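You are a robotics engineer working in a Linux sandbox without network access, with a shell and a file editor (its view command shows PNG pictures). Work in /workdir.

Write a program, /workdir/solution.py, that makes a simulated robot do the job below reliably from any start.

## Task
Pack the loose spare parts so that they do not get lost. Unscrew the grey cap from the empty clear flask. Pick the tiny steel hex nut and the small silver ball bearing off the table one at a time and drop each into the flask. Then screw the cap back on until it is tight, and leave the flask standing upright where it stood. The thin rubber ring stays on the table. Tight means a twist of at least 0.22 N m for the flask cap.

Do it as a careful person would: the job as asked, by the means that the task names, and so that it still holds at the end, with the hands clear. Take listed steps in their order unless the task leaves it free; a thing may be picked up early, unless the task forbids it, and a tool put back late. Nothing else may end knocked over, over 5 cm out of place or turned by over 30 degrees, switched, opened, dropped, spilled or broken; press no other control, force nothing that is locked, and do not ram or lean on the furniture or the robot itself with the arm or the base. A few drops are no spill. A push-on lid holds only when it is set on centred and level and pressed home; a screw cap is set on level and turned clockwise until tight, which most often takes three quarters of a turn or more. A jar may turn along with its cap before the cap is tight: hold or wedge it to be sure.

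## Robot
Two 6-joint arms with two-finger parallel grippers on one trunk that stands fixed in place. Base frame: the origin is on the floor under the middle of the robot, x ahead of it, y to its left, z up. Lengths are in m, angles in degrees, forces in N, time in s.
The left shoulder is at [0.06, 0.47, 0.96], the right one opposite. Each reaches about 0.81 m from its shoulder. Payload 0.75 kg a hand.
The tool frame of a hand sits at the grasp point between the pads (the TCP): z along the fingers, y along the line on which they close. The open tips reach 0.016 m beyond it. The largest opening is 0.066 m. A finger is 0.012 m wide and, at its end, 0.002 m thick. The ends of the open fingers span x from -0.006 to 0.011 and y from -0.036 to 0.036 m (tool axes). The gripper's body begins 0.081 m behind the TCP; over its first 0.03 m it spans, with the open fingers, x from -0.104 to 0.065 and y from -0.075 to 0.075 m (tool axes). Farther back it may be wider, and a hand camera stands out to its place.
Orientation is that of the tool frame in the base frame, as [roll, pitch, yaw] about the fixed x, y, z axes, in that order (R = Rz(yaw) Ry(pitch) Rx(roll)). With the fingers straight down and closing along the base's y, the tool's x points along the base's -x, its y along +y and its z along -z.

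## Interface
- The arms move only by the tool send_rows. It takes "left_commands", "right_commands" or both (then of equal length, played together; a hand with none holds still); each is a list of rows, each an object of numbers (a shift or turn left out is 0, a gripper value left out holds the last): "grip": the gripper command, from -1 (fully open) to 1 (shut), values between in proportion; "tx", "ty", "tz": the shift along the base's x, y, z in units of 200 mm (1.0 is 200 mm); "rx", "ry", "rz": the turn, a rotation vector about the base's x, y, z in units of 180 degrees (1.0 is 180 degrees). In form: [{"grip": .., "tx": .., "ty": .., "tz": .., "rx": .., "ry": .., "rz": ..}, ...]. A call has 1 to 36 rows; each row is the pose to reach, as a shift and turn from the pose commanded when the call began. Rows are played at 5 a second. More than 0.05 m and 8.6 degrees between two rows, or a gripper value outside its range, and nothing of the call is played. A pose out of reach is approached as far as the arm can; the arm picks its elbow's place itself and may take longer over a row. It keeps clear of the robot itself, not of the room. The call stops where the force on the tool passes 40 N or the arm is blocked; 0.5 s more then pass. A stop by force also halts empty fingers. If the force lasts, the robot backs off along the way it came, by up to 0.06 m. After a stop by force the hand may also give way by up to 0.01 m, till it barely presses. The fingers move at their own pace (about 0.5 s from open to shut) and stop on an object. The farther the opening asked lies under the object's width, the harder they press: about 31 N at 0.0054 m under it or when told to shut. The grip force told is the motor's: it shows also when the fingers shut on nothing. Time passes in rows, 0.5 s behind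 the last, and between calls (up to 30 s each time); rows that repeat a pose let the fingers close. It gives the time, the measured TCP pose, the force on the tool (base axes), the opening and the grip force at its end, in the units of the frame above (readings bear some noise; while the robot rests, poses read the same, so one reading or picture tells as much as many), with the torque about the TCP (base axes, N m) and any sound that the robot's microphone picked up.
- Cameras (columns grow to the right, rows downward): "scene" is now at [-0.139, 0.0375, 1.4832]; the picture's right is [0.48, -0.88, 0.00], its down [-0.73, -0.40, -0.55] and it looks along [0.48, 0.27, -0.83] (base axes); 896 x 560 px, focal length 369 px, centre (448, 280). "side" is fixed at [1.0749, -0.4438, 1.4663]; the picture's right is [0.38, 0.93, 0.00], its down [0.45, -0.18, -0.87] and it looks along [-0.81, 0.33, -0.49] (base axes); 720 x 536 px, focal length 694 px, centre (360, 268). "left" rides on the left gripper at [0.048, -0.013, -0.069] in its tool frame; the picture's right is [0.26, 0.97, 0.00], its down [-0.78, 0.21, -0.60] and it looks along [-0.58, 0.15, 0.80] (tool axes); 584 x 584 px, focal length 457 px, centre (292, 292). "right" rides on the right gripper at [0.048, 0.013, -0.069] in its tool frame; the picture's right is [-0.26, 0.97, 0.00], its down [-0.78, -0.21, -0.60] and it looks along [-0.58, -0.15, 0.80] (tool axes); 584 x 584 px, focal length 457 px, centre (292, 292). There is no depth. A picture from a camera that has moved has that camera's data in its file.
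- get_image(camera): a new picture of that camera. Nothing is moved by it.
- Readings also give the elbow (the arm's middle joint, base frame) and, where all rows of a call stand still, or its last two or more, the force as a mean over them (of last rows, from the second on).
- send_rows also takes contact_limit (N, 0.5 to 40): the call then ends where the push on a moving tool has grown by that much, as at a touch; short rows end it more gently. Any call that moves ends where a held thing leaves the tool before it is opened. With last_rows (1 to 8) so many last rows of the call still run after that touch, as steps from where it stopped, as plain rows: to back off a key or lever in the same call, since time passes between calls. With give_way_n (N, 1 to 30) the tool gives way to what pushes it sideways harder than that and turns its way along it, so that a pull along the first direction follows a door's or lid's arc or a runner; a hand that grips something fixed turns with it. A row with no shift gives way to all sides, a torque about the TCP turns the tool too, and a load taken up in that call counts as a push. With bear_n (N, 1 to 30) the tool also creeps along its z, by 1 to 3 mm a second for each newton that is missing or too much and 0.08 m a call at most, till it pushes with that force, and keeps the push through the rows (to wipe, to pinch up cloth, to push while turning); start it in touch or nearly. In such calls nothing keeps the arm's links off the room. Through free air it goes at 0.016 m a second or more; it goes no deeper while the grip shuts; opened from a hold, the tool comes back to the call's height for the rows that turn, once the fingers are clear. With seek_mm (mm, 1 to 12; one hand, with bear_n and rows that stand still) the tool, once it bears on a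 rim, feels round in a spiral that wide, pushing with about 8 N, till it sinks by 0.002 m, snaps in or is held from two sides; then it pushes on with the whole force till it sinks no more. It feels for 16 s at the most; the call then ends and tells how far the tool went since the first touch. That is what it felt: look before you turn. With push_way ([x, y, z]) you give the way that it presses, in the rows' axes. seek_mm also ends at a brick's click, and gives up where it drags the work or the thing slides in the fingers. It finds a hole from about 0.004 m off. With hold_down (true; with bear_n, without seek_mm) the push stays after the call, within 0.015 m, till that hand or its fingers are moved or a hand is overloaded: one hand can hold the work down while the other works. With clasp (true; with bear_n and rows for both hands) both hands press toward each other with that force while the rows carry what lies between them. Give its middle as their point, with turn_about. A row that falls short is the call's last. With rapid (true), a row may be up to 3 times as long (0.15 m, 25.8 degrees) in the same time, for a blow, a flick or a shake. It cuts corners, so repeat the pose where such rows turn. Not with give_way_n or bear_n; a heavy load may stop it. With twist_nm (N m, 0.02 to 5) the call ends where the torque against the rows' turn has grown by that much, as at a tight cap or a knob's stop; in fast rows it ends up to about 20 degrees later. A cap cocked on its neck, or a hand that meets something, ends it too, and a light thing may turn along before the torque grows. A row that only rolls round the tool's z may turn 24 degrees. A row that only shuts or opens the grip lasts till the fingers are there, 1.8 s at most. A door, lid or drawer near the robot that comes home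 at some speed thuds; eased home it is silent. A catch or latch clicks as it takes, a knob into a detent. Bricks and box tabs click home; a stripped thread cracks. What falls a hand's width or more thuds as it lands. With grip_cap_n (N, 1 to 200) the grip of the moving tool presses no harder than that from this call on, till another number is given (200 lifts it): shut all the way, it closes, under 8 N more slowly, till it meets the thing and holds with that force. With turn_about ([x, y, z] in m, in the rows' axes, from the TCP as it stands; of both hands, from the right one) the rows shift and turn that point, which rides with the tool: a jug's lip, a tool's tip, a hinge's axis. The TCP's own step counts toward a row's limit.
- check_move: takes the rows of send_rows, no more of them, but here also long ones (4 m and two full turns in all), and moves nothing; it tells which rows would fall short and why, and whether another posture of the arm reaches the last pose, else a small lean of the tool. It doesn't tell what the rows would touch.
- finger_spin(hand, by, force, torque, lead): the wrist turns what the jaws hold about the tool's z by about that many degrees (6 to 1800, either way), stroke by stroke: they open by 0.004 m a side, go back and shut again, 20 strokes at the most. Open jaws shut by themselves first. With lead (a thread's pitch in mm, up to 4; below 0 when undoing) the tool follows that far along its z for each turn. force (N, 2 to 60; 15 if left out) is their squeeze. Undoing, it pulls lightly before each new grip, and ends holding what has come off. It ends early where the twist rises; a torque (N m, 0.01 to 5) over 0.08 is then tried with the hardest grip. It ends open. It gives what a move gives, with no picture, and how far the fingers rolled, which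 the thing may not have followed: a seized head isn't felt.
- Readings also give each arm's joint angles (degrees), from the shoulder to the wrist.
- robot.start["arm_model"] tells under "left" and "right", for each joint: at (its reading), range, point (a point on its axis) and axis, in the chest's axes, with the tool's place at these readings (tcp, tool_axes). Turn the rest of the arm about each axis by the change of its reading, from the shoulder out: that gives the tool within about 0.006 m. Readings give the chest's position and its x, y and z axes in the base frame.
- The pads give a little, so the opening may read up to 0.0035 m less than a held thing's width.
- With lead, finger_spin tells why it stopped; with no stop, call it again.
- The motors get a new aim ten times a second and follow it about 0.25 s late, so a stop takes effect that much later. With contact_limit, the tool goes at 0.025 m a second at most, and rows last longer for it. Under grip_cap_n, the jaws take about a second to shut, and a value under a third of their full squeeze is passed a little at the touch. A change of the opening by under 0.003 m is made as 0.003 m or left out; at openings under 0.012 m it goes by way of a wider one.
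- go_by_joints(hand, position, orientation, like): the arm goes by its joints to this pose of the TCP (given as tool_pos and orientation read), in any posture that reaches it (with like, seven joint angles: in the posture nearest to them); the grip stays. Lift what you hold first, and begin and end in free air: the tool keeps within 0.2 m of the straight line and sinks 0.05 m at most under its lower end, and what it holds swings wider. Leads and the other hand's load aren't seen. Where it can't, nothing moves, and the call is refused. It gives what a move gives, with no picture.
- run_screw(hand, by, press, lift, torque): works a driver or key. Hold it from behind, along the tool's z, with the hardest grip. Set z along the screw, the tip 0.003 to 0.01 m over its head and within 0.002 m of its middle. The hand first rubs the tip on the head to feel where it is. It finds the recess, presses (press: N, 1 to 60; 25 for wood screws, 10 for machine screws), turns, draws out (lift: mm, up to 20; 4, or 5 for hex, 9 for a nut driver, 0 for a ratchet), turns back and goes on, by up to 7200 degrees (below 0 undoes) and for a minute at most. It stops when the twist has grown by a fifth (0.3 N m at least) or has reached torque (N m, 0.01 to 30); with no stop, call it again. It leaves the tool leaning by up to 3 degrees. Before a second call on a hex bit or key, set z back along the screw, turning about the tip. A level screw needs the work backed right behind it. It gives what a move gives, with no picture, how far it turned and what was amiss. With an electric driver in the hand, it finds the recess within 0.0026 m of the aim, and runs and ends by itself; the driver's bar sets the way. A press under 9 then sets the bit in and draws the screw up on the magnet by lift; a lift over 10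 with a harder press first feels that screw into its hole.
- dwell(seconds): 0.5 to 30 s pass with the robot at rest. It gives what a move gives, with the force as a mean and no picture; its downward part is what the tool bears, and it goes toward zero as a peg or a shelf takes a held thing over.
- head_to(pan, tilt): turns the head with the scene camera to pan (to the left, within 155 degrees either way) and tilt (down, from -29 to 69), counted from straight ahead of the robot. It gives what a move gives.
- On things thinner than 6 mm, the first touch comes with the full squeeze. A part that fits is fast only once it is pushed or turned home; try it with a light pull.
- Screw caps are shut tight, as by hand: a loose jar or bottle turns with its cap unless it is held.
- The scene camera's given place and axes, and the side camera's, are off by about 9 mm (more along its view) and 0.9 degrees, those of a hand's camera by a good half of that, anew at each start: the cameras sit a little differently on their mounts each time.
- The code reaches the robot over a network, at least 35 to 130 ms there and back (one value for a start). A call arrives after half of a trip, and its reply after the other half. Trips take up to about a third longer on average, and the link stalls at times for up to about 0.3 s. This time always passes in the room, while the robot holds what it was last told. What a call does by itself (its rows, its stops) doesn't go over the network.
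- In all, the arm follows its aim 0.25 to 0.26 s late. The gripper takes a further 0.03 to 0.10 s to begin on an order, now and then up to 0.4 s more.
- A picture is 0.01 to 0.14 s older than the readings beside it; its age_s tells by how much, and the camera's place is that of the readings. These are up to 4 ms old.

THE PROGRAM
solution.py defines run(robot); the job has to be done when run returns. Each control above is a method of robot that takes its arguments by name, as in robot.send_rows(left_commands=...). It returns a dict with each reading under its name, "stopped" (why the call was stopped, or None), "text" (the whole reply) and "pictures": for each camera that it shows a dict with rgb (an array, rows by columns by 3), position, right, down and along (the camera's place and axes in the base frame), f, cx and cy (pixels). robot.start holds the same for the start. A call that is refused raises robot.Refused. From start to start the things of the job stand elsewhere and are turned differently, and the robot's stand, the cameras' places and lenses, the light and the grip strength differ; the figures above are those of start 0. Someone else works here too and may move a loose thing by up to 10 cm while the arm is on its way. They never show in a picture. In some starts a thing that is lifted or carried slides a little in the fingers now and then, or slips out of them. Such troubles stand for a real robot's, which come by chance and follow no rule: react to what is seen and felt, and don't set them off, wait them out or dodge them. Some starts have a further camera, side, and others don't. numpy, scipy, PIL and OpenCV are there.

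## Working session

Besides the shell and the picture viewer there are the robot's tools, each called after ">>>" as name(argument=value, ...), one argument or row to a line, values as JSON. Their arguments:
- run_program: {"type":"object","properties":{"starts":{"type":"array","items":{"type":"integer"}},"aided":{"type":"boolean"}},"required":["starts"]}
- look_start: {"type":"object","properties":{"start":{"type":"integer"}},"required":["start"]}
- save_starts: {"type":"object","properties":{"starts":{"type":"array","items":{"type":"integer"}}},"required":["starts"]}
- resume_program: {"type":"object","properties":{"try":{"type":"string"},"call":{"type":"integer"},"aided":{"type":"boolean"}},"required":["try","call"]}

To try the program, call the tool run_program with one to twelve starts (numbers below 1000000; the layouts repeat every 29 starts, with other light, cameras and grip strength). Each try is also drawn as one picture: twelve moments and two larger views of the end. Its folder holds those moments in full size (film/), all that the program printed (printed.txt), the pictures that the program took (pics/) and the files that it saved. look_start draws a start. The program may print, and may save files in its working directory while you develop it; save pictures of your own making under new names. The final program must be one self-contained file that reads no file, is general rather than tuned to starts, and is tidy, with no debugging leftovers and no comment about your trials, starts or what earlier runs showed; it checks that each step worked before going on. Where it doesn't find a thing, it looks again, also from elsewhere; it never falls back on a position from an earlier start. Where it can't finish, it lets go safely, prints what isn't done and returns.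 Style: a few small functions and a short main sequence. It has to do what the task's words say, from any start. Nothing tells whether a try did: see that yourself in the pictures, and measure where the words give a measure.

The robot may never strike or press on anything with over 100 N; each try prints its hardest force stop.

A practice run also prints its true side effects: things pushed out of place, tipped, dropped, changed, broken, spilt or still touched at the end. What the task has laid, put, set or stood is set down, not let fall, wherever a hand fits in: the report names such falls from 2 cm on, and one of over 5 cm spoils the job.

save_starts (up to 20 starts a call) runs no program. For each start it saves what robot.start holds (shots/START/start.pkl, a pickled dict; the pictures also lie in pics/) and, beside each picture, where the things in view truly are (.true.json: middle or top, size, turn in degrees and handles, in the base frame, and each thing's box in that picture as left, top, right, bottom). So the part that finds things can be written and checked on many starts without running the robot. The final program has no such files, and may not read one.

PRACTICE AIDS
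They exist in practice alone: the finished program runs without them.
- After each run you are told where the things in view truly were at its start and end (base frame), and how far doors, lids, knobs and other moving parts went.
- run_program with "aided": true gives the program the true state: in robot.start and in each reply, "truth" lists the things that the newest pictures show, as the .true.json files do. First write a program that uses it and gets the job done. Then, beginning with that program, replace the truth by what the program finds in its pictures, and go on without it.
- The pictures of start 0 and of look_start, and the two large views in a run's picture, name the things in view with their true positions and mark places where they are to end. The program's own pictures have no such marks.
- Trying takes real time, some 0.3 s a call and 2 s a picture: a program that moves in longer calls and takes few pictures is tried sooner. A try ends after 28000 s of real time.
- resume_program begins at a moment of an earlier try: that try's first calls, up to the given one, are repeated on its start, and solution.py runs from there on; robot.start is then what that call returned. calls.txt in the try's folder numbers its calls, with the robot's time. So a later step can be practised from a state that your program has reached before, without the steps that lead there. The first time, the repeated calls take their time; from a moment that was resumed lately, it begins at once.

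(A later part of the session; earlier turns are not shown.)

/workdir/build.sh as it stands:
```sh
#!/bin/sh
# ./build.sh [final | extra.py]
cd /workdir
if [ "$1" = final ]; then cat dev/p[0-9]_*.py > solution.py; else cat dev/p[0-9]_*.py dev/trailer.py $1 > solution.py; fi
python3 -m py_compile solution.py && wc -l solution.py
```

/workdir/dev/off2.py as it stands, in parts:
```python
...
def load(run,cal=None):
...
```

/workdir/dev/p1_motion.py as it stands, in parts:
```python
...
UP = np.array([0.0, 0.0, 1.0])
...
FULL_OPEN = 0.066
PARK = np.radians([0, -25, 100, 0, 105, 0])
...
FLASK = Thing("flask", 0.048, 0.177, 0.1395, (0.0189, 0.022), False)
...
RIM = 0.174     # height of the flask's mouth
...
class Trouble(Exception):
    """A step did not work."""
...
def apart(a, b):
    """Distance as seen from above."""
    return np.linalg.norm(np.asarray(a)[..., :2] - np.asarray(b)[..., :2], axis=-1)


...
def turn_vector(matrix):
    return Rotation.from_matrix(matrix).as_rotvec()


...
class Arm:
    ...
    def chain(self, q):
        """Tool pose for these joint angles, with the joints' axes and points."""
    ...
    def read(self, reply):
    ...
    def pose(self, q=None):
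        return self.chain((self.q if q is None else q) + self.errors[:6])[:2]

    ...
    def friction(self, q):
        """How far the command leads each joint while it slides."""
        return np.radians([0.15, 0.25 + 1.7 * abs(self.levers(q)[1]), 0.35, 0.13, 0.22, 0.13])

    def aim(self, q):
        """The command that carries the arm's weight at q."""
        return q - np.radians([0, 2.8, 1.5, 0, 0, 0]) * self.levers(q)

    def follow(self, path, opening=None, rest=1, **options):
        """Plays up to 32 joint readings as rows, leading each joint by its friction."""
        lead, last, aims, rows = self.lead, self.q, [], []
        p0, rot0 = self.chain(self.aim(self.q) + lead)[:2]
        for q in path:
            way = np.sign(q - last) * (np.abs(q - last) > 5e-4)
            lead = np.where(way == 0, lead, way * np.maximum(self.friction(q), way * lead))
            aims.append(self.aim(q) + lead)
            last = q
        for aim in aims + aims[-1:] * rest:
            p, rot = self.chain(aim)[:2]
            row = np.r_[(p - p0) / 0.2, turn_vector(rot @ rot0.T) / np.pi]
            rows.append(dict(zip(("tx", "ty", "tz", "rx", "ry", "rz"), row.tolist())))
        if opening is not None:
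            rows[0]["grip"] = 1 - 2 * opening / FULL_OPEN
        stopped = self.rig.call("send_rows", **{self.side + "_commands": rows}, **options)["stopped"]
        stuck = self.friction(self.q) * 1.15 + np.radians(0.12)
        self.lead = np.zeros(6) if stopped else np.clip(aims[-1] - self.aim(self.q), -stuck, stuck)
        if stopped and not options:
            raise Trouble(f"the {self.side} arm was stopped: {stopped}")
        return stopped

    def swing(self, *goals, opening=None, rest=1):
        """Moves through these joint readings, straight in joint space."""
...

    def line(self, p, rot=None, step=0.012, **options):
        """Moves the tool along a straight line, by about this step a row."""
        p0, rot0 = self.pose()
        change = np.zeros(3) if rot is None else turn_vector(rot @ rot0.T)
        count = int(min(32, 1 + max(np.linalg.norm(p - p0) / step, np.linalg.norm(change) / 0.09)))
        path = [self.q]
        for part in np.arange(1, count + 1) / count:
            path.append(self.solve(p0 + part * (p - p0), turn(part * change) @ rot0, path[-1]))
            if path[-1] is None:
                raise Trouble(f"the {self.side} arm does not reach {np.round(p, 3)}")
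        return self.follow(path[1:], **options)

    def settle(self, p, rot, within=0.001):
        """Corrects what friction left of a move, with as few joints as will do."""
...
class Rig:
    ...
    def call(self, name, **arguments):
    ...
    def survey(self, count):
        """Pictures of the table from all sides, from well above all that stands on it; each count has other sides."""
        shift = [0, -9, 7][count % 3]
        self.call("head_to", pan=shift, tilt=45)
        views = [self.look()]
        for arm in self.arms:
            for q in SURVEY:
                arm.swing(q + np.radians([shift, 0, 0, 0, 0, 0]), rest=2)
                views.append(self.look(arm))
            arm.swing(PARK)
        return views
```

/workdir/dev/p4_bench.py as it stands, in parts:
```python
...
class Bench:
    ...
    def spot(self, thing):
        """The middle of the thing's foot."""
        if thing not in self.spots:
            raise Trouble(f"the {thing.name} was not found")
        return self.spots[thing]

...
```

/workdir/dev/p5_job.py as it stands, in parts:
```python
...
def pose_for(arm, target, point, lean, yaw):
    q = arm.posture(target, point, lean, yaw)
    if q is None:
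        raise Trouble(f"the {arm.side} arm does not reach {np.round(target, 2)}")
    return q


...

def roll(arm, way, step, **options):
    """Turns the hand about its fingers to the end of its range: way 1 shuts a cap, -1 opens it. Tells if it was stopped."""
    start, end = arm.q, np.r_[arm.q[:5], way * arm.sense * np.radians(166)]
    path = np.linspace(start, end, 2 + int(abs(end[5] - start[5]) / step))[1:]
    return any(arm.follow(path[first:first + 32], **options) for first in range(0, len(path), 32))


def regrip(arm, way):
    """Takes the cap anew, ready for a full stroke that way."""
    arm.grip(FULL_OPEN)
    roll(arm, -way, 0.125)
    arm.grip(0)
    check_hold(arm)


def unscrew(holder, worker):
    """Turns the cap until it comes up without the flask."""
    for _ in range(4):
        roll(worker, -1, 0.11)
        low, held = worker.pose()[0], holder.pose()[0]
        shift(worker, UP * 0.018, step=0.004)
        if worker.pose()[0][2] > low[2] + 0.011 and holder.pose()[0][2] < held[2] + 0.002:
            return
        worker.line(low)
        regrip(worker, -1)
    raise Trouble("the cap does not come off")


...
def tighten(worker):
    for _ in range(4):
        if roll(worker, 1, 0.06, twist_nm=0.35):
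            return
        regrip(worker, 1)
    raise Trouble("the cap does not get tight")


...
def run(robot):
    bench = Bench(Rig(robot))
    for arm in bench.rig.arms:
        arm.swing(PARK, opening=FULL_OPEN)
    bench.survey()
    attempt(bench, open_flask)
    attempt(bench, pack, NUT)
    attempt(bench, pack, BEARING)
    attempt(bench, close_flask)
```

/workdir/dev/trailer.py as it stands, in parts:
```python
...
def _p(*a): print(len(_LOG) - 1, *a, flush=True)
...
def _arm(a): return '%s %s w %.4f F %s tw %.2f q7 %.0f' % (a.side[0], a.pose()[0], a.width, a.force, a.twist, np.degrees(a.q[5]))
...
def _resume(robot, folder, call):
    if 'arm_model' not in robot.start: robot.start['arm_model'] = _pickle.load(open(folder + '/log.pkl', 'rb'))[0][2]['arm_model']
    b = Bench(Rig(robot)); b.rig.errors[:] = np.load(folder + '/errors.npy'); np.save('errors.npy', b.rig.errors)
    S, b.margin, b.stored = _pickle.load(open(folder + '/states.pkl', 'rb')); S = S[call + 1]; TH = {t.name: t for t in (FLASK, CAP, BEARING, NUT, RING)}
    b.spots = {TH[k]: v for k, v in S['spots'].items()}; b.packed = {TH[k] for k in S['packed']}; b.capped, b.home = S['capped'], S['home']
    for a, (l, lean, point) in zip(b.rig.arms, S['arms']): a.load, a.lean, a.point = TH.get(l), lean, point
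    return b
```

>>> run_program(
  starts=[0,4],
  aided=true,
)

```text
start 0: the program ran to its end; ended at 321 s after 151 calls; force stops 0; side effects: none; picture: runs/012_start0/film.png
truly, at the start (base frame, m): water flask middle [0.466, 0.112, 0.887], turned -174.0 degrees; small ball bearing middle [0.399, 0.247, 0.804], turned -53.0 degrees; steel nut middle [0.592, 0.061, 0.802], turned 111.0 degrees; flask cap middle [0.466, 0.112, 0.959], turned -174.0 degrees
truly, at the end (base frame, m): water flask middle [0.467, 0.107, 0.887], turned -176.0 degrees; small ball bearing middle [0.466, 0.112, 0.811], turned -138.0 degrees; steel nut middle [0.47, 0.101, 0.806], turned 37.0 degrees; flask cap middle [0.467, 0.107, 0.96], turned -113.0 degrees
 off [-2.   2.7 -3.1] tilt 0
112   settle [ 0.2  0.5 -1.1]
113   line [0.6 0.6 0. ] r [0.3608 0.1177 0.8869] w 0.0660 F [ -7.8 -15.2   5.7] tw 0.01 q7 -0
114   grip 0.000 r [0.3607 0.1178 0.8859] w 0.0436 F [-2.5 -8.3  4.7] tw -0.04 q7 -1
114 ==carry right 
114 plan cap left [0. 0.]
116   pin l cap [0.5053 0.3617 0.7948] 0.85 off [-1.7 -1.3 -5.2] tilt 0
117   line [ 2.7 -0.5  2. ] l [0.5079 0.3613 0.8598] w 0.0660 F [1.8 0.6 5.4] tw -0.00 q7 -2
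118   pin l cap [0.5057 0.3617 0.7949] 0.84 off [-1.3 -1.3 -5.1] tilt 0
119   settle [ 0.3 -0.1 -0.9]
120   line [-0.9 -1.  -1. ] l [0.5047 0.3607 0.8189] w 0.0660 F [2.  0.4 6.3] tw 0.02 q7 -2
123   settle [-0.3  0.1 -0.2]
124   grip 0.000 l [0.5053 0.362  0.8202] w 0.0416 F [11.4 -3.2 -1. ] tw -0.06 q7 -2
125   line [ 0.1  0.4 -0.5] l [0.5054 0.3624 0.8497] w 0.0416 F [ 0.9 -0.2 -9.4] tw -0.04 q7 -2
127   pin l cap [0.3606 0.1176 0.9951] 0.55 off [-4.4  1.6 -1.9] tilt 3
127   pin l cap [0.3603 0.1179 0.9948] 0.55 off [-4.7  1.9 -2.2] tilt 3
127   pin l cap [0.3612 0.1158 0.9811] 0.14 off [ -3.8  -0.2 -15.9] tilt 3
128   pin l flask [0.3585 0.1161 0.7959] 0.33 off [-4.5  0.1 -4.1] tilt 0
129   line [ 0.3 -0.5 -1.5] l [0.3592 0.1146 1.003 ] w 0.0416 F [ 2.1 -0.4  5.8] tw 0.01 q7 158
130   pin l flask [0.3581 0.1163 0.7957] 0.35 off [-4.9  0.3 -4.3] tilt 0
132   settle [-0.5  0.5 -0.9]
135   line [-1.   2.2  0.6] l [0.3575 0.1174 0.9909] w 0.0416 F [ 0.8 -0.8  5.8] tw 0.07 q7 158
137   line [0.1 0.6 2.1] l [0.3586 0.1158 0.9694] w 0.0416 F [ 7.7 -7.7 18.7] tw 0.06 q7 158
141   STOP stopped in row 16 (left hand): the torque grew by the amount asked; the commanded pose is now the measured one
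141   roll True l [0.3577 0.1157 0.9666] w 0.0416 F [ 3.4 -2.2  3.5] tw 0.26 q7 -111
142 ==withdraw left
143   grip 0.066 l [0.3578 0.1157 0.9665] w 0.0657 F [ 3.  -3.2  1.8] tw 0.05 q7 -110
144   line [ 0.7 -0.3 -4.4] l [0.3586 0.1155 1.0021] w 0.0657 F [ 1.5 -2.5 -7.7] tw -0.01 q7 -110
145 ==carry right 
146   line [ 0.1 -0.1  0.8] r [0.3616 0.1191 0.9027] w 0.0436 F [  6.   13.7 -12.9] tw 0.03 q7 -1
147   line [ 2.1 -2.5  3.8] r [0.4643 0.1079 0.9045] w 0.0432 F [-12.8 -17.4   3.9] tw 0.04 q7 -0
148   line [ 3.3 -1.3  4.1] r [0.4655 0.1091 0.8858] w 0.0432 F [ -9.1 -15.8   7.7] tw -0.05 q7 -1
148 ==withdraw right
149   grip 0.066 r [0.4653 0.1094 0.8849] w 0.0660 F [ -7.7 -13.2   6.8] tw -0.01 q7 -1
150   line [-0.7  2.1  1.6] r [0.4304 0.0631 0.8955] w 0.0660 F [ 11.   15.  -10.3] tw -0.09 q7 -1
151 end; sim time 320.7 cpu 31

start 4: the program ran to its end; ended at 194 s after 95 calls; force stops 0; side effects: none; picture: runs/012_start4/film.png
truly, at the start (base frame, m): water flask middle [0.263, 0.017, 0.887], turned 155.0 degrees; small ball bearing middle [0.278, 0.235, 0.804], turned 87.0 degrees; steel nut middle [0.35, -0.153, 0.802], turned -85.0 degrees; flask cap middle [0.263, 0.017, 0.959], turned 155.0 degrees
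truly, at the end (base frame, m): water flask middle [0.291, 0.062, 0.887], turned 154.0 degrees; small ball bearing middle [0.278, 0.235, 0.804], turned 87.0 degrees; steel nut middle [0.288, 0.056, 0.806], turned -49.0 degrees; flask cap middle [0.429, 0.19, 0.818], turned -6.0 degrees
 line 184, in follow
    stopped = self.rig.call("send_rows", **{self.side + "_commands": rows}, **options)["stopped"]
              ~~~~~~~~~~~~~^^^^^^^^^^^^^^^^^^^^^^^^^^^^^^^^^^^^^^^^^^^^^^^^^^^^^^^^^^^
  File "solution.py", line 247, in call
    raise Trouble(f"{name} was refused: {refusal}") from refusal
<run_path>.Trouble: send_rows was refused: row 1 steps farther than a row can; nothing moved

During handling of the above exception, another exception occurred:

Traceback (most recent call last):
  File "solution.py", line 245, in call
    reply = getattr(self.robot, name)(**arguments)
  File "solution.py", line 873, in g
    o = f(**k); _LOG.append((n, k, o))
Refused: row 1 steps farther than a row can; nothing moved

The above exception was the direct cause of the following exception:

Traceback (most recent call last):
  File "solution.py", line 913, in run
    try: (_G.get('_MAIN') or _RUN)(_Log(robot))
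         ~~~~~~~~~~~~~~~~~~~~~~~~~^^^^^^^^^^^^^
  File "solution.py", line 858, in run
    attempt(bench, pack, NUT)
    ~~~~~~~^^^^^^^^^^^^^^^^^^
  File "solution.py", line 847, in attempt
    recover(bench)
    ~~~~~~~^^^^^^^
  File "solution.py", line 893, in g
    r = f(*a, **k)
  File "solution.py", line 837, in recover
    withdraw(bench, arm)
    ~~~~~~~~^^^^^^^^^^^^
  File "solution.py", line 893, in g
    r = f(*a, **k)
  File "solution.py", line 669, in withdraw
    bench.travel(arm, PARK, FULL_OPEN)
    ~~~~~~~~~~~~^^^^^^^^^^^^^^^^^^^^^^
  File "solution.py", line 585, in travel
    arm.swing(*map(raised, np.linspace(arm.q, goal, 7)), goal, opening=opening, rest=2)
    ~~~~~~~~~^^^^^^^^^^^^^^^^^^^^^^^^^^^^^^^^^^^^^^^^^^^^^^^^^^^^^^^^^^^^^^^^^^^^^^^^^^
  File "solution.py", line 200, in swing
    self.follow(path[first:first + 32], opening, rest)
    ~~~~~~~~~~~^^^^^^^^^^^^^^^^^^^^^^^^^^^^^^^^^^^^^^^
  File "solution.py", line 184, in follow
    stopped = self.rig.call("send_rows", **{self.side + "_commands": rows}, **options)["stopped"]
              ~~~~~~~~~~~~~^^^^^^^^^^^^^^^^^^^^^^^^^^^^^^^^^^^^^^^^^^^^^^^^^^^^^^^^^^^
  File "solution.py", line 247, in call
    raise Trouble(f"{name} was refused: {refusal}") from refusal
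<run_path>.Trouble: send_rows was refused: row 1 steps farther than a row can; nothing moved
93 end; sim time 193.8 cpu 25
```

```bash
cd /workdir; grep -v '^  ' runs/012_start0/printed.txt | sed -n '45,100p' | cut -c1-150; echo; grep -v '^  ' runs/012_start4/printed.txt | sed -n '16,80p'| cut -c1-150
```

```text
77   line [ 0.4  0.9 -0.6] l [0.5827 0.0581 0.8459] w 0.0106 F [ 6.  -4.7 -8.2] tw 0.02 q7 -2
77 plan nut left [0. 0.]
79   pin l flask [0.3581 0.1143 0.7961] 0.82 off [-3.9  0.3 -3.9] tilt 0
80   line [-1.2  0.1 -1.4] l [0.3623 0.1079 0.9981] w 0.0106 F [ 1.9 -2.9  5.6] tw 0.01 q7 -2
81   pin l flask [0.358  0.1141 0.7955] 0.70 off [-4.   0.1 -4.5] tilt 0
82   settle [-0.6  0.6 -1.1]
83    heard: thud
83   grip 0.030 l [0.3631 0.1083 0.9925] w 0.0304 F [-3.3  2.5  2.1] tw -0.02 q7 -2
85   line [ 0.1  0.6 -0.9] l [0.3632 0.1089 1.0216] w 0.0660 F [-12.6  14.8  -8. ] tw 0.02 q7 -2
86 ==withdraw left
87   grip 0.030 l [0.3633 0.1089 1.022 ] w 0.0300 F [-12.3  14.1  -7. ] tw 0.03 q7 -2
88 ==pack bearing
88 plan bearing left [ 0. 60.]
90   pin l bearing [0.395  0.2456 0.7983] 0.73 off [-4.  -1.4 -1.7] tilt 0
91   line [-0.7 -1.  -1.7] l [0.3992 0.247  0.8366] w 0.0479 F [1.6 0.3 6.2] tw 0.01 q7 57
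92   pin l bearing [0.3955 0.2464 0.7968] 0.63 off [-3.5 -0.6 -3.2] tilt 0
93   settle [-0.6  1.1 -1.8]
94   line [1.  0.2 2.8] l [0.4015 0.249  0.8146] w 0.0472 F [ 6.2 -2.4 17.1] tw 0.04 q7 56
95   grip 0.000 l [0.4016 0.2491 0.8147] w 0.0264 F [-2.   0.2 13.4] tw 0.06 q7 57
96   line [-0.3  0.3 -4. ] l [0.4013 0.2494 0.8407] w 0.0264 F [ 1.6  0.8 -9.1] tw -0.00 q7 57
96 plan bearing left [0. 0.]
98   pin l flask [0.358  0.1141 0.7952] 0.69 off [-4.   0.1 -4.8] tilt 0
99   line [-0.6 -1.5  0.5] l [0.3617 0.1075 0.9976] w 0.0264 F [ 1.1 -2.9  6.1] tw -0.04 q7 -3
100   pin l flask [0.3581 0.1139 0.7953] 0.49 off [-3.9 -0.1 -4.7] tilt 0
101   settle [ 0.1 -0.4  0.9]
102    heard: thud
102   grip 0.048 l [0.3631 0.1092 0.9905] w 0.0485 F [ 2.  -3.6  5.5] tw 0.00 q7 -3
104   line [ 0.3 -0.5 -1.2] l [0.3634 0.1087 1.0193] w 0.0660 F [ 0.6  0.3 -8.3] tw 0.03 q7 -3
105 ==withdraw left
106   grip 0.048 l [0.3636 0.1087 1.0202] w 0.0479 F [ 2.1 -0.7 -6.7] tw 0.03 q7 -3
107 ==close_flask
107 station right [0.36  0.115 0.8  ]
109   pin r flask [0.3593 0.1156 0.795 ] 0.54 off [-2.7  1.6 -5. ] tilt 0
110   line [ 1.4 -0.5 -2.5] r [0.3361 0.0671 0.891 ] w 0.0660 F [ -5.3 -12.1   5.8] tw -0.04 q7 -0
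111   pin r flask [0.36   0.1167 0.7969] 0.58 off [-2.   2.7 -3.1] tilt 0
112   settle [ 0.2  0.5 -1.1]
113   line [0.6 0.6 0. ] r [0.3608 0.1177 0.8869] w 0.0660 F [ -7.8 -15.2   5.7] tw 0.01 q7 -0
114   grip 0.000 r [0.3607 0.1178 0.8859] w 0.0436 F [-2.5 -8.3  4.7] tw -0.04 q7 -1
114 ==carry right 
114 plan cap left [0. 0.]
116   pin l cap [0.5053 0.3617 0.7948] 0.85 off [-1.7 -1.3 -5.2] tilt 0
117   line [ 2.7 -0.5  2. ] l [0.5079 0.3613 0.8598] w 0.0660 F [1.8 0.6 5.4] tw -0.00 q7 -2
118   pin l cap [0.5057 0.3617 0.7949] 0.84 off [-1.3 -1.3 -5.1] tilt 0
119   settle [ 0.3 -0.1 -0.9]
120   line [-0.9 -1.  -1. ] l [0.5047 0.3607 0.8189] w 0.0660 F [2.  0.4 6.3] tw 0.02 q7 -2
123   settle [-0.3  0.1 -0.2]
124   grip 0.000 l [0.5053 0.362  0.8202] w 0.0416 F [11.4 -3.2 -1. ] tw -0.06 q7 -2
125   line [ 0.1  0.4 -0.5] l [0.5054 0.3624 0.8497] w 0.0416 F [ 0.9 -0.2 -9.4] tw -0.04 q7 -2
127   pin l cap [0.3606 0.1176 0.9951] 0.55 off [-4.4  1.6 -1.9] tilt 3
127   pin l cap [0.3603 0.1179 0.9948] 0.55 off [-4.7  1.9 -2.2] tilt 3
127   pin l cap [0.3612 0.1158 0.9811] 0.14 off [ -3.8  -0.2 -15.9] tilt 3
128   pin l flask [0.3585 0.1161 0.7959] 0.33 off [-4.5  0.1 -4.1] tilt 0
129   line [ 0.3 -0.5 -1.5] l [0.3592 0.1146 1.003 ] w 0.0416 F [ 2.1 -0.4  5.8] tw 0.01 q7 158
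130   pin l flask [0.3581 0.1163 0.7957] 0.35 off [-4.9  0.3 -4.3] tilt 0
132   settle [-0.5  0.5 -0.9]
135   line [-1.   2.2  0.6] l [0.3575 0.1174 0.9909] w 0.0416 F [ 0.8 -0.8  5.8] tw 0.07 q7 158

49   line [0.8 1.1 2.7] r [0.2863 0.0623 0.8902] w 0.0445 F [ -4.8 -10.3   8.6] tw -0.02 q7 -3
52   pin l cap [0.2859 0.0638 0.9392] 0.77 off [-3.1  2.8 -1.8] tilt 0
53   line [ 2.7 -0.3 -0.1] l [0.2886 0.0635 1.0021] w 0.0661 F [ 11.6 -21.2   4.4] tw -0.01 q7 -161
54   pin l cap [0.286  0.064  0.9395] 0.72 off [-4.   3.  -1.5] tilt 0
55   settle [ 0.9  0.5 -0.3]
56   line [ 1. -2.  1.] l [0.287  0.062  0.9656] w 0.0661 F [ 2.8 -2.8  7.3] tw -0.00 q7 -160
58   settle [ 0.8  0.4 -2.4]
59   grip 0.000 l [0.2877 0.0637 0.963 ] w 0.0423 F [-10.2  14.4   0.3] tw -0.06 q7 -161
61   roll False l [0.2884 0.0636 0.9662] w 0.0423 F [  7.  -11.7   2.3] tw 0.06 q7 166
62   line [ 0.4 -0.  -1.9] l [0.2888 0.0635 0.9824] w 0.0423 F [ 0.6  0.7 -8.6] tw 0.02 q7 167
63   line [-0.5 -0.   1.3] l [0.2883 0.0635 1.0186] w 0.0423 F [-0.7  0.7 -9.5] tw 0.00 q7 167
63 ==put_down left
63 plan cap left [0. 0.]
65   STOP stopped in row 11 (left hand): the force on the tool changed by as much as was asked; the commanded pose now lies on the row's line, as far 
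65   line [2.9 0.  2.4] l [0.4268 0.1909 0.8215] w 0.0420 F [-2.7  1.   0.1] tw 0.05 q7 0
65 ==withdraw left
66   grip 0.066 l [0.4266 0.1914 0.8216] w 0.0658 F [-5.3  3.5 -1.8] tw -0.01 q7 0
67   line [-1.7  1.1 -4.6] l [0.425  0.1924 0.857 ] w 0.0658 F [-1.   0.6 -8.9] tw -0.02 q7 1
68 ==withdraw right
69   grip 0.066 r [0.2887 0.0639 0.8903] w 0.0661 F [0.2 1.9 1. ] tw -0.02 q7 -3
70   line [-0.2  1.3  8.5] r [0.2653 0.0105 0.9075] w 0.0661 F [ 5.4 12.6 -8.8] tw -0.02 q7 -3
71 ==pack nut
71 plan nut right [0. 0.]
73   pin r nut [ 0.348  -0.1522  0.7988] 0.60 off [-2.   0.8 -1.2] tilt 0
74   line [-1.8  0.9  1.4] r [ 0.3499 -0.1473  0.8392] w 0.0300 F [2.9 2.6 5.1] tw 0.05 q7 -3
75   pin r nut [ 0.3478 -0.1524  0.7982] 0.58 off [-2.2  0.6 -1.8] tilt 0
77   settle [-0.6  0.  -1.6]
78   line [-0.4 -1.8  2.2] r [ 0.351  -0.1502  0.8144] w 0.0300 F [ 2.4  3.9 11.9] tw -0.06 q7 -3
79   grip 0.000 r [ 0.3502 -0.1494  0.8144] w 0.0092 F [-5.  -3.2  9.8] tw -0.05 q7 -3
80   line [-1.2 -2.5 -2.6] r [ 0.349  -0.1519  0.8418] w 0.0092 F [-2.7 -2.  -9.4] tw -0.00 q7 -3
80 plan nut right [20.  0.]
82   pin r flask [0.2888 0.0633 0.7963] 0.64 off [-2.2  1.3 -3.7] tilt 0
83   line [-0.4  1.8  0.1] r [0.287  0.0618 0.9985] w 0.0092 F [-0.1  0.1  4.3] tw -0.04 q7 -3
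84   pin r flask [0.2889 0.063  0.7961] 0.68 off [-2.1  1.  -3.9] tilt 0
85   settle [-0.6 -0.2 -2.2]
86    heard: thud
86   grip 0.030 r [0.2885 0.0616 0.9916] w 0.0300 F [ 3.9 11.1  8.9] tw -0.00 q7 -3
88   line [-0.4 -1.5 -6.6] r [0.2882 0.06   1.015 ] w 0.0661 F [-10.9 -23.7  -9.8] tw 0.00 q7 -3
89 ==withdraw right
90   grip 0.030 r [0.2885 0.0599 1.0156] w 0.0300 F [ -8.6 -17.6  -5.8] tw 0.04 q7 -3
90 !! TROUBLE send_rows was refused: row 1 steps farther than a row can; nothing moved
send_rows was refused: row 1 steps farther than a row can; nothing moved; looking again
90 ==recover
90 ==withdraw left
91   grip 0.066 l [0.2684 0.4795 1.1372] w 0.0658 F [ 3.3 -0.4  0.9] tw 0.01 q7 -0
92 ==withdraw right
93   grip 0.030 r [0.289  0.0604 1.016 ] w 0.0300 F [ -5.2 -12.9  -3.7] tw 0.01 q7 -3
93 !! TROUBLE send_rows was refused: row 1 steps farther than a row can; nothing moved
Traceback (most recent call last):
Refused: row 1 steps farther than a row can; nothing moved

The above exception was the direct cause of the following exception:

Traceback (most recent call last):
<run_path>.Trouble: send_rows was refused: row 1 steps farther than a row can; nothing moved

During handling of the above exception, another exception occurred:

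Traceback (most recent call last):
Refused: row 1 steps farther than a row can; nothing moved

The above exception was the direct cause of the following exception:

Traceback (most recent call last):
<run_path>.Trouble: send_rows was refused: row 1 steps farther than a row can; nothing moved
```

View /workdir/runs/012_start0/film.png

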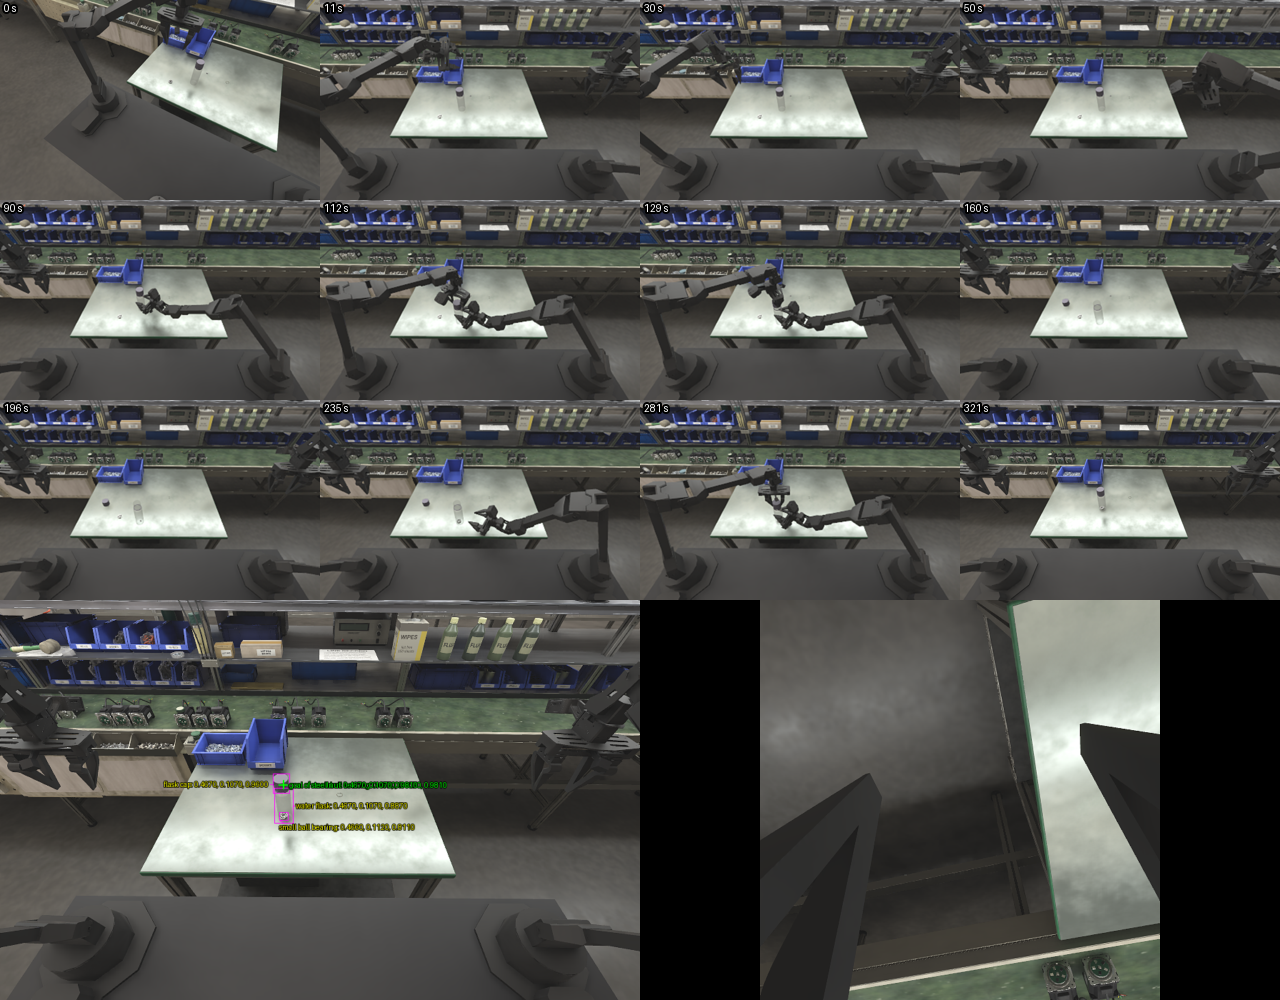

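```bash
cd /workdir && python3 - <<'E'
s=open('dev/p1_motion.py').read()
a=s.index('    def follow(self'); b=s.index('    def line(self')
s=s[:a]+'''    def steps(self, start, end, pace):
        """Joint angles on the straight way from start to end that lie at most a row apart."""
        poses = [self.chain(q)[:2] for q in np.linspace(start, end, 5)]
        size = max(max(np.linalg.norm(a[0] - b[0]) / 0.04, np.linalg.norm(turn_vector(a[1] @ b[1].T)) / 0.135)
                   for a, b in zip(poses, poses[1:]))
        return list(np.linspace(start, end, 2 + int(4 * size / pace))[1:])

    def follow(self, path, opening=None, rest=1, pace=1.0, **limits):
        """Moves through these joint readings, leading each joint by its friction. Tells if a limit ended the move."""
        lead, last, aims = self.lead, self.q, [self.aim(self.q) + self.lead]
        for q in path:
            way = np.sign(q - last) * (np.abs(q - last) > 5e-4)
            lead, last = np.where(way == 0, lead, way * np.maximum(self.friction(q), way * lead)), q
            aims += self.steps(aims[-1], self.aim(q) + lead, pace)
        poses = [self.chain(aim)[:2] for aim in aims + aims[-1:] * rest]
        for first in range(0, len(poses) - 1, 36):
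            (p0, rot0), *ahead = poses[first:first + 37]
            rows = [dict(zip(("tx", "ty", "tz", "rx", "ry", "rz"), map(float, np.r_[(p - p0) / 0.2, turn_vector(rot @ rot0.T) / np.pi])))
                    for p, rot in ahead]
            if opening is not None:
                rows[0]["grip"] = 1 - 2 * min(opening / FULL_OPEN, 1)
            stopped = self.rig.call("send_rows", **{self.side + "_commands": rows}, **limits)["stopped"]
            if stopped:
                self.lead = np.zeros(6)
                if not limits:
                    raise Trouble(f"the {self.side} arm was {stopped}")
                return True
        stuck = self.friction(self.q) * 1.15 + np.radians(0.12)
        self.lead = np.clip(aims[-1] - self.aim(self.q), -stuck, stuck)
        return False

'''+s[b:]
s=s.replace("count = int(min(32, 1 + max(np.linalg.norm(p - p0) / step, np.linalg.norm(change) / 0.09)))","count = 1 + int(max(np.linalg.norm(p - p0) / step, np.linalg.norm(change) / 0.09))")
s=s.replace("arm.swing(q + np.radians([shift, 0, 0, 0, 0, 0]), rest=2)","arm.follow([q + np.radians([shift, 0, 0, 0, 0, 0])], rest=2)").replace("arm.swing(PARK)","arm.follow([PARK])")
open('dev/p1_motion.py','w').write(s)
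s=open('dev/p4_bench.py').read()
s=s.replace("arm.swing(*map(raised, np.linspace(arm.q, goal, 7)), goal, opening=opening, rest=2)","arm.follow([*map(raised, np.linspace(arm.q, goal, 6)), goal], opening, rest=2)")
open('dev/p4_bench.py','w').write(s)
s=open('dev/p5_job.py').read()
a=s.index('def roll('); b=s.index('def regrip(')
s=s[:a]+'''def roll(arm, way, **options):
    """Turns the hand about its fingers to the end of its range: way 1 shuts a cap, -1 opens it."""
    return arm.follow([np.r_[arm.q[:5], way * arm.sense * np.radians(166)]], **options)


'''+s[b:]
s=s.replace("roll(arm, -way, 0.125)","roll(arm, -way)").replace("roll(worker, -1, 0.11)","roll(worker, -1, pace=0.8)").replace("roll(worker, 1, 0.06, twist_nm=0.35)","roll(worker, 1, pace=0.5, twist_nm=0.35)").replace("arm.swing(PARK, opening=FULL_OPEN)","arm.follow([PARK], FULL_OPEN)")
open('dev/p5_job.py','w').write(s)
E
cat > dev/x1.py <<'E'
def _MAIN(robot):
    b=_resume(robot,'/workdir/runs/012_start0',132); W,H=b.rig.arms
    def goal(gap,off=np.zeros(3)): return W.pose(pose_for(W, b.spot(FLASK) + UP * (RIM + gap)+off, W.point, 0, 2.8))
    def truth():
        robot.get_image(camera='left'); c,f=_T['flask cap'],_T['water flask']; _p('     T',c['centre'],c['yaw'],c['tilt'],f['centre'],f['yaw'],f['tilt'])
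    for off in [(2,0),(-2,0),(0,2),(0,-2),(3.5,0),(-3.5,0),(0,3.5),(0,-3.5)]:
        off=np.r_[off,0]*1e-3; _p('OFF',off); W.line(*goal(.004,off)); W.settle(*goal(.004,off),within=.0006); W.line(*goal(-.008,off),step=.002); truth(); _p('   H',_arm(H)); W.line(*goal(.005),step=.004)
    W.settle(*goal(.005)); W.line(*goal(-.031),step=.003); truth()
    W.follow([W.q+np.radians([0,0,0,0,0,-240])],pace=.5,twist_nm=.3); truth()
    for i in range(16):
        W.lead[5]=min(W.lead[5],0); o=robot.send_rows(left_commands=[dict(rz=-4/180)]*3); [a.read(o) for a in b.rig.arms]; _p(_arm(W),'H tq',o['right_wrist_torque'])
        if i%3==2: truth()
        if W.twist>.7: break
    truth(); _p(_T['flask cap'])
E
./build.sh dev/x1.py; head -3 runs/012_start0/calls.txt; sed -n '130,134p' runs/012_start0/calls.txt; python3 - <<'E'
import pickle
L=pickle.load(open('/workdir/runs/012_start0/log.pkl','rb'))
for i in range(114,152):
    print(i,L[i][0],[(t['name'][-5:],t['centre'],t['yaw'],t['tilt']) for t in L[i][2].get('truth',[]) if 'flask' in t['name']])
E
```

```text
937 solution.py
1 2.8 s send_rows
2 3.8 s send_rows
3 5.2 s head_to
130 268.4 s get_image
131 269.5 s send_rows
132 270.3 s send_rows
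133 270.3 s get_image
134 270.4 s get_image
114 send_rows [('flask', [0.363, 0.114, 0.887], -170.0, 0), ('k cap', [0.507, 0.363, 0.818], 38.0, 0)]
115 send_rows [('flask', [0.362, 0.115, 0.887], -170.0, 0), ('k cap', [0.507, 0.363, 0.818], 38.0, 0)]
116 get_image [('flask', [0.362, 0.115, 0.887], -170.0, 0), ('k cap', [0.507, 0.363, 0.818], 38.0, 0)]
117 send_rows [('flask', [0.362, 0.115, 0.887], -170.0, 0), ('k cap', [0.507, 0.363, 0.818], 38.0, 0)]
118 get_image [('flask', [0.362, 0.115, 0.887], -170.0, 0), ('k cap', [0.507, 0.363, 0.818], 38.0, 0)]
119 send_rows [('flask', [0.362, 0.115, 0.887], -170.0, 0), ('k cap', [0.507, 0.363, 0.818], 38.0, 0)]
120 send_rows [('flask', [0.363, 0.115, 0.887], -170.0, 0), ('k cap', [0.507, 0.363, 0.818], 38.0, 0)]
121 send_rows [('flask', [0.363, 0.115, 0.887], -170.0, 0), ('k cap', [0.507, 0.363, 0.818], 38.0, 0)]
122 send_rows [('flask', [0.363, 0.115, 0.887], -170.0, 0), ('k cap', [0.507, 0.363, 0.818], 38.0, 0)]
123 send_rows [('flask', [0.363, 0.115, 0.887], -170.0, 0), ('k cap', [0.507, 0.363, 0.818], 38.0, 0)]
124 send_rows [('flask', [0.363, 0.115, 0.887], -170.0, 0), ('k cap', [0.507, 0.364, 0.819], 38.0, 0)]
125 send_rows [('flask', [0.363, 0.115, 0.887], -170.0, 0), ('k cap', [0.508, 0.364, 0.848], 38.0, 0)]
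126 send_rows [('flask', [0.363, 0.116, 0.887], -170.0, 0), ('k cap', [0.365, 0.116, 1.017], 163.0, 3)]
127 get_image [('flask', [0.363, 0.116, 0.887], -170.0, 0), ('k cap', [0.365, 0.116, 1.017], 163.0, 3)]
128 get_image [('flask', [0.363, 0.116, 0.887], -170.0, 0), ('k cap', [0.365, 0.116, 1.017], 163.0, 3)]
129 send_rows [('flask', [0.363, 0.116, 0.887], -170.0, 0), ('k cap', [0.363, 0.114, 0.996], 163.0, 3)]
130 get_image [('flask', [0.363, 0.116, 0.887], -170.0, 0), ('k cap', [0.363, 0.114, 0.996], 163.0, 3)]
131 send_rows [('flask', [0.363, 0.116, 0.887], -170.0, 0), ('k cap', [0.362, 0.114, 0.996], 163.0, 3)]
132 send_rows [('flask', [0.363, 0.116, 0.887], -170.0, 0), ('k cap', [0.362, 0.115, 0.996], 162.0, 3)]
133 get_image [('flask', [0.363, 0.116, 0.887], -170.0, 0), ('k cap', [0.362, 0.115, 0.996], 162.0, 3)]
134 get_image [('flask', [0.363, 0.116, 0.887], -170.0, 0), ('k cap', [0.362, 0.115, 0.996], 162.0, 3)]
135 send_rows [('flask', [0.363, 0.116, 0.887], -170.0, 0), ('k cap', [0.362, 0.117, 0.984], 162.0, 3)]
136 get_image [('flask', [0.363, 0.116, 0.887], -170.0, 0), ('k cap', [0.362, 0.117, 0.984], 162.0, 3)]
137 send_rows [('flask', [0.363, 0.115, 0.887], -170.0, 0), ('k cap', [0.363, 0.115, 0.962], 163.0, 0)]
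138 get_image [('flask', [0.363, 0.115, 0.887], -170.0, 0), ('k cap', [0.363, 0.115, 0.962], 163.0, 0)]
139 send_rows [('flask', [0.363, 0.115, 0.887], -170.0, 0), ('k cap', [0.363, 0.115, 0.961], 54.0, 0)]
140 send_rows [('flask', [0.363, 0.116, 0.887], -170.0, 0), ('k cap', [0.362, 0.116, 0.96], -56.0, 1)]
141 send_rows [('flask', [0.363, 0.116, 0.887], -170.0, 0), ('k cap', [0.363, 0.116, 0.96], -107.0, 0)]
142 get_image [('flask', [0.363, 0.116, 0.887], -170.0, 0), ('k cap', [0.363, 0.116, 0.96], -107.0, 0)]
143 send_rows [('flask', [0.363, 0.115, 0.887], -170.0, 0), ('k cap', [0.363, 0.116, 0.96], -107.0, 0)]
144 send_rows [('flask', [0.363, 0.115, 0.887], -170.0, 0), ('k cap', [0.363, 0.116, 0.96], -107.0, 0)]
145 send_rows [('flask', [0.363, 0.115, 0.887], -170.0, 0), ('k cap', [0.363, 0.116, 0.96], -107.0, 0)]
146 send_rows [('flask', [0.363, 0.116, 0.904], -170.0, 0), ('k cap', [0.363, 0.116, 0.976], -107.0, 0)]
147 send_rows [('flask', [0.465, 0.105, 0.905], -176.0, 0), ('k cap', [0.465, 0.105, 0.978], -113.0, 0)]
148 send_rows [('flask', [0.466, 0.106, 0.887], -176.0, 0), ('k cap', [0.466, 0.106, 0.96], -113.0, 0)]
149 send_rows [('flask', [0.467, 0.107, 0.887], -176.0, 0), ('k cap', [0.467, 0.107, 0.96], -113.0, 0)]
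150 send_rows [('flask', [0.467, 0.107, 0.887], -176.0, 0), ('k cap', [0.467, 0.107, 0.96], -113.0, 0)]
151 send_rows [('flask', [0.467, 0.107, 0.887], -176.0, 0), ('k cap', [0.467, 0.107, 0.96], -113.0, 0)]
```

>>> resume_program(
  try="012_start0",
  call=132,
  aided=true,
)

```text
start 0: the program ran to its end; ended at 357 s after 92 calls; force stops 0; side effects: water flask is still touched; water flask/cap is still touched; picture: runs/013_start0/film.png
truly, at the start (base frame, m): water flask middle [0.466, 0.112, 0.887], turned -174.0 degrees; small ball bearing middle [0.399, 0.247, 0.804], turned -53.0 degrees; steel nut middle [0.592, 0.061, 0.802], turned 111.0 degrees; flask cap middle [0.466, 0.112, 0.959], turned -174.0 degrees
truly, at the end (base frame, m): water flask middle [0.363, 0.116, 0.887], turned -170.0 degrees; small ball bearing middle [0.36, 0.122, 0.812], turned -131.0 degrees; steel nut middle [0.365, 0.112, 0.807], turned 43.0 degrees; flask cap middle [0.362, 0.113, 0.978], turned 85.0 degrees; o-ring middle [0.58, -0.081, 0.801], turned -90.0 degrees
3] w 0.0416 F [ 5.4 -6.4 25.6] tw 0.07 q7 158
68      T [0.365, 0.112, 0.978] 164.0 13 [0.363, 0.115, 0.887] -170.0 1
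69   STOP stopped in row 7 (left hand): the torque grew by the amount asked; the commanded pose is now the measured one
70      T [0.365, 0.112, 0.975] 149.0 12 [0.364, 0.115, 0.887] -170.0 1
71 l [0.3611 0.1141 0.9805] w 0.0416 F [ 0.7 -0.5  0.7] tw -0.32 q7 141 H tq [-0.23, 0.1, -0.24]
72 l [0.3606 0.1138 0.9813] w 0.0416 F [-8.9  8.9 -6.4] tw -0.17 q7 136 H tq [0.0, 0.11, -0.14]
73 l [0.3596 0.1142 0.9818] w 0.0416 F [-10.3   9.8  -7. ] tw -0.16 q7 132 H tq [-0.02, 0.17, -0.24]
74      T [0.364, 0.112, 0.976] 138.0 11 [0.363, 0.116, 0.887] -170.0 1
75 l [0.3595 0.114  0.9827] w 0.0416 F [-10.6  10.6  -7.8] tw -0.15 q7 128 H tq [-0.01, 0.06, -0.19]
76 l [0.3592 0.1141 0.9832] w 0.0416 F [-12.2  11.7  -5.6] tw -0.03 q7 123 H tq [0.0, 0.01, -0.07]
77 l [0.3593 0.1138 0.9839] w 0.0416 F [-6.5  6.1 -1.6] tw -0.01 q7 119 H tq [0.21, -0.03, -0.03]
78      T [0.363, 0.112, 0.978] 126.0 11 [0.363, 0.116, 0.888] -170.0 1
79 l [0.3592 0.1138 0.9848] w 0.0416 F [-12.4  12.   -5.2] tw -0.01 q7 115 H tq [0.17, -0.06, 0.0]
80 l [0.3592 0.1137 0.9847] w 0.0416 F [-12.7  12.9  -5. ] tw -0.02 q7 111 H tq [0.02, 0.03, -0.04]
81 l [0.359  0.1138 0.9849] w 0.0416 F [-12.   11.   -4.9] tw -0.04 q7 108 H tq [0.02, 0.05, -0.11]
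82      T [0.362, 0.112, 0.978] 113.0 10 [0.363, 0.116, 0.887] -170.0 1
83 l [0.3589 0.114  0.9852] w 0.0416 F [-11.4  11.4  -4.3] tw -0.07 q7 103 H tq [0.06, -0.01, -0.1]
84 l [0.3591 0.1138 0.9854] w 0.0416 F [-10.4   9.6  -2.8] tw -0.03 q7 99 H tq [0.01, 0.0, -0.05]
85 l [0.3589 0.1138 0.9858] w 0.0416 F [-11.9  12.4  -5.7] tw -0.00 q7 95 H tq [0.0, 0.02, -0.07]
86      T [0.362, 0.113, 0.979] 101.0 10 [0.363, 0.116, 0.887] -170.0 1
87 l [0.3588 0.114  0.9858] w 0.0416 F [-11.5  11.7  -5.2] tw -0.00 q7 91 H tq [-0.03, 0.06, -0.03]
88 l [0.3589 0.114  0.9851] w 0.0416 F [-11.8  12.5  -4.4] tw -0.07 q7 87 H tq [-0.03, 0.04, -0.04]
89 l [0.3587 0.1139 0.985 ] w 0.0416 F [-12.8  11.9  -5.2] tw -0.02 q7 83 H tq [-0.02, 0.01, -0.09]
90      T [0.362, 0.113, 0.978] 89.0 10 [0.363, 0.116, 0.887] -170.0 1
91 l [0.359  0.1138 0.9852] w 0.0416 F [-12.6  13.4  -4.8] tw -0.09 q7 79 H tq [0.01, -0.05, -0.02]
92      T [0.362, 0.113, 0.978] 85.0 10 [0.363, 0.116, 0.887] -170.0 1
92 {'name': 'flask cap', 'centre': [0.362, 0.113, 0.978], 'size': [0.044, 0.044, 0.036], 'yaw': 85.0, 'tilt': 10, 'foot_top_z': [0.955, 1.001]}
92 end; sim time 356.7 cpu 1
```

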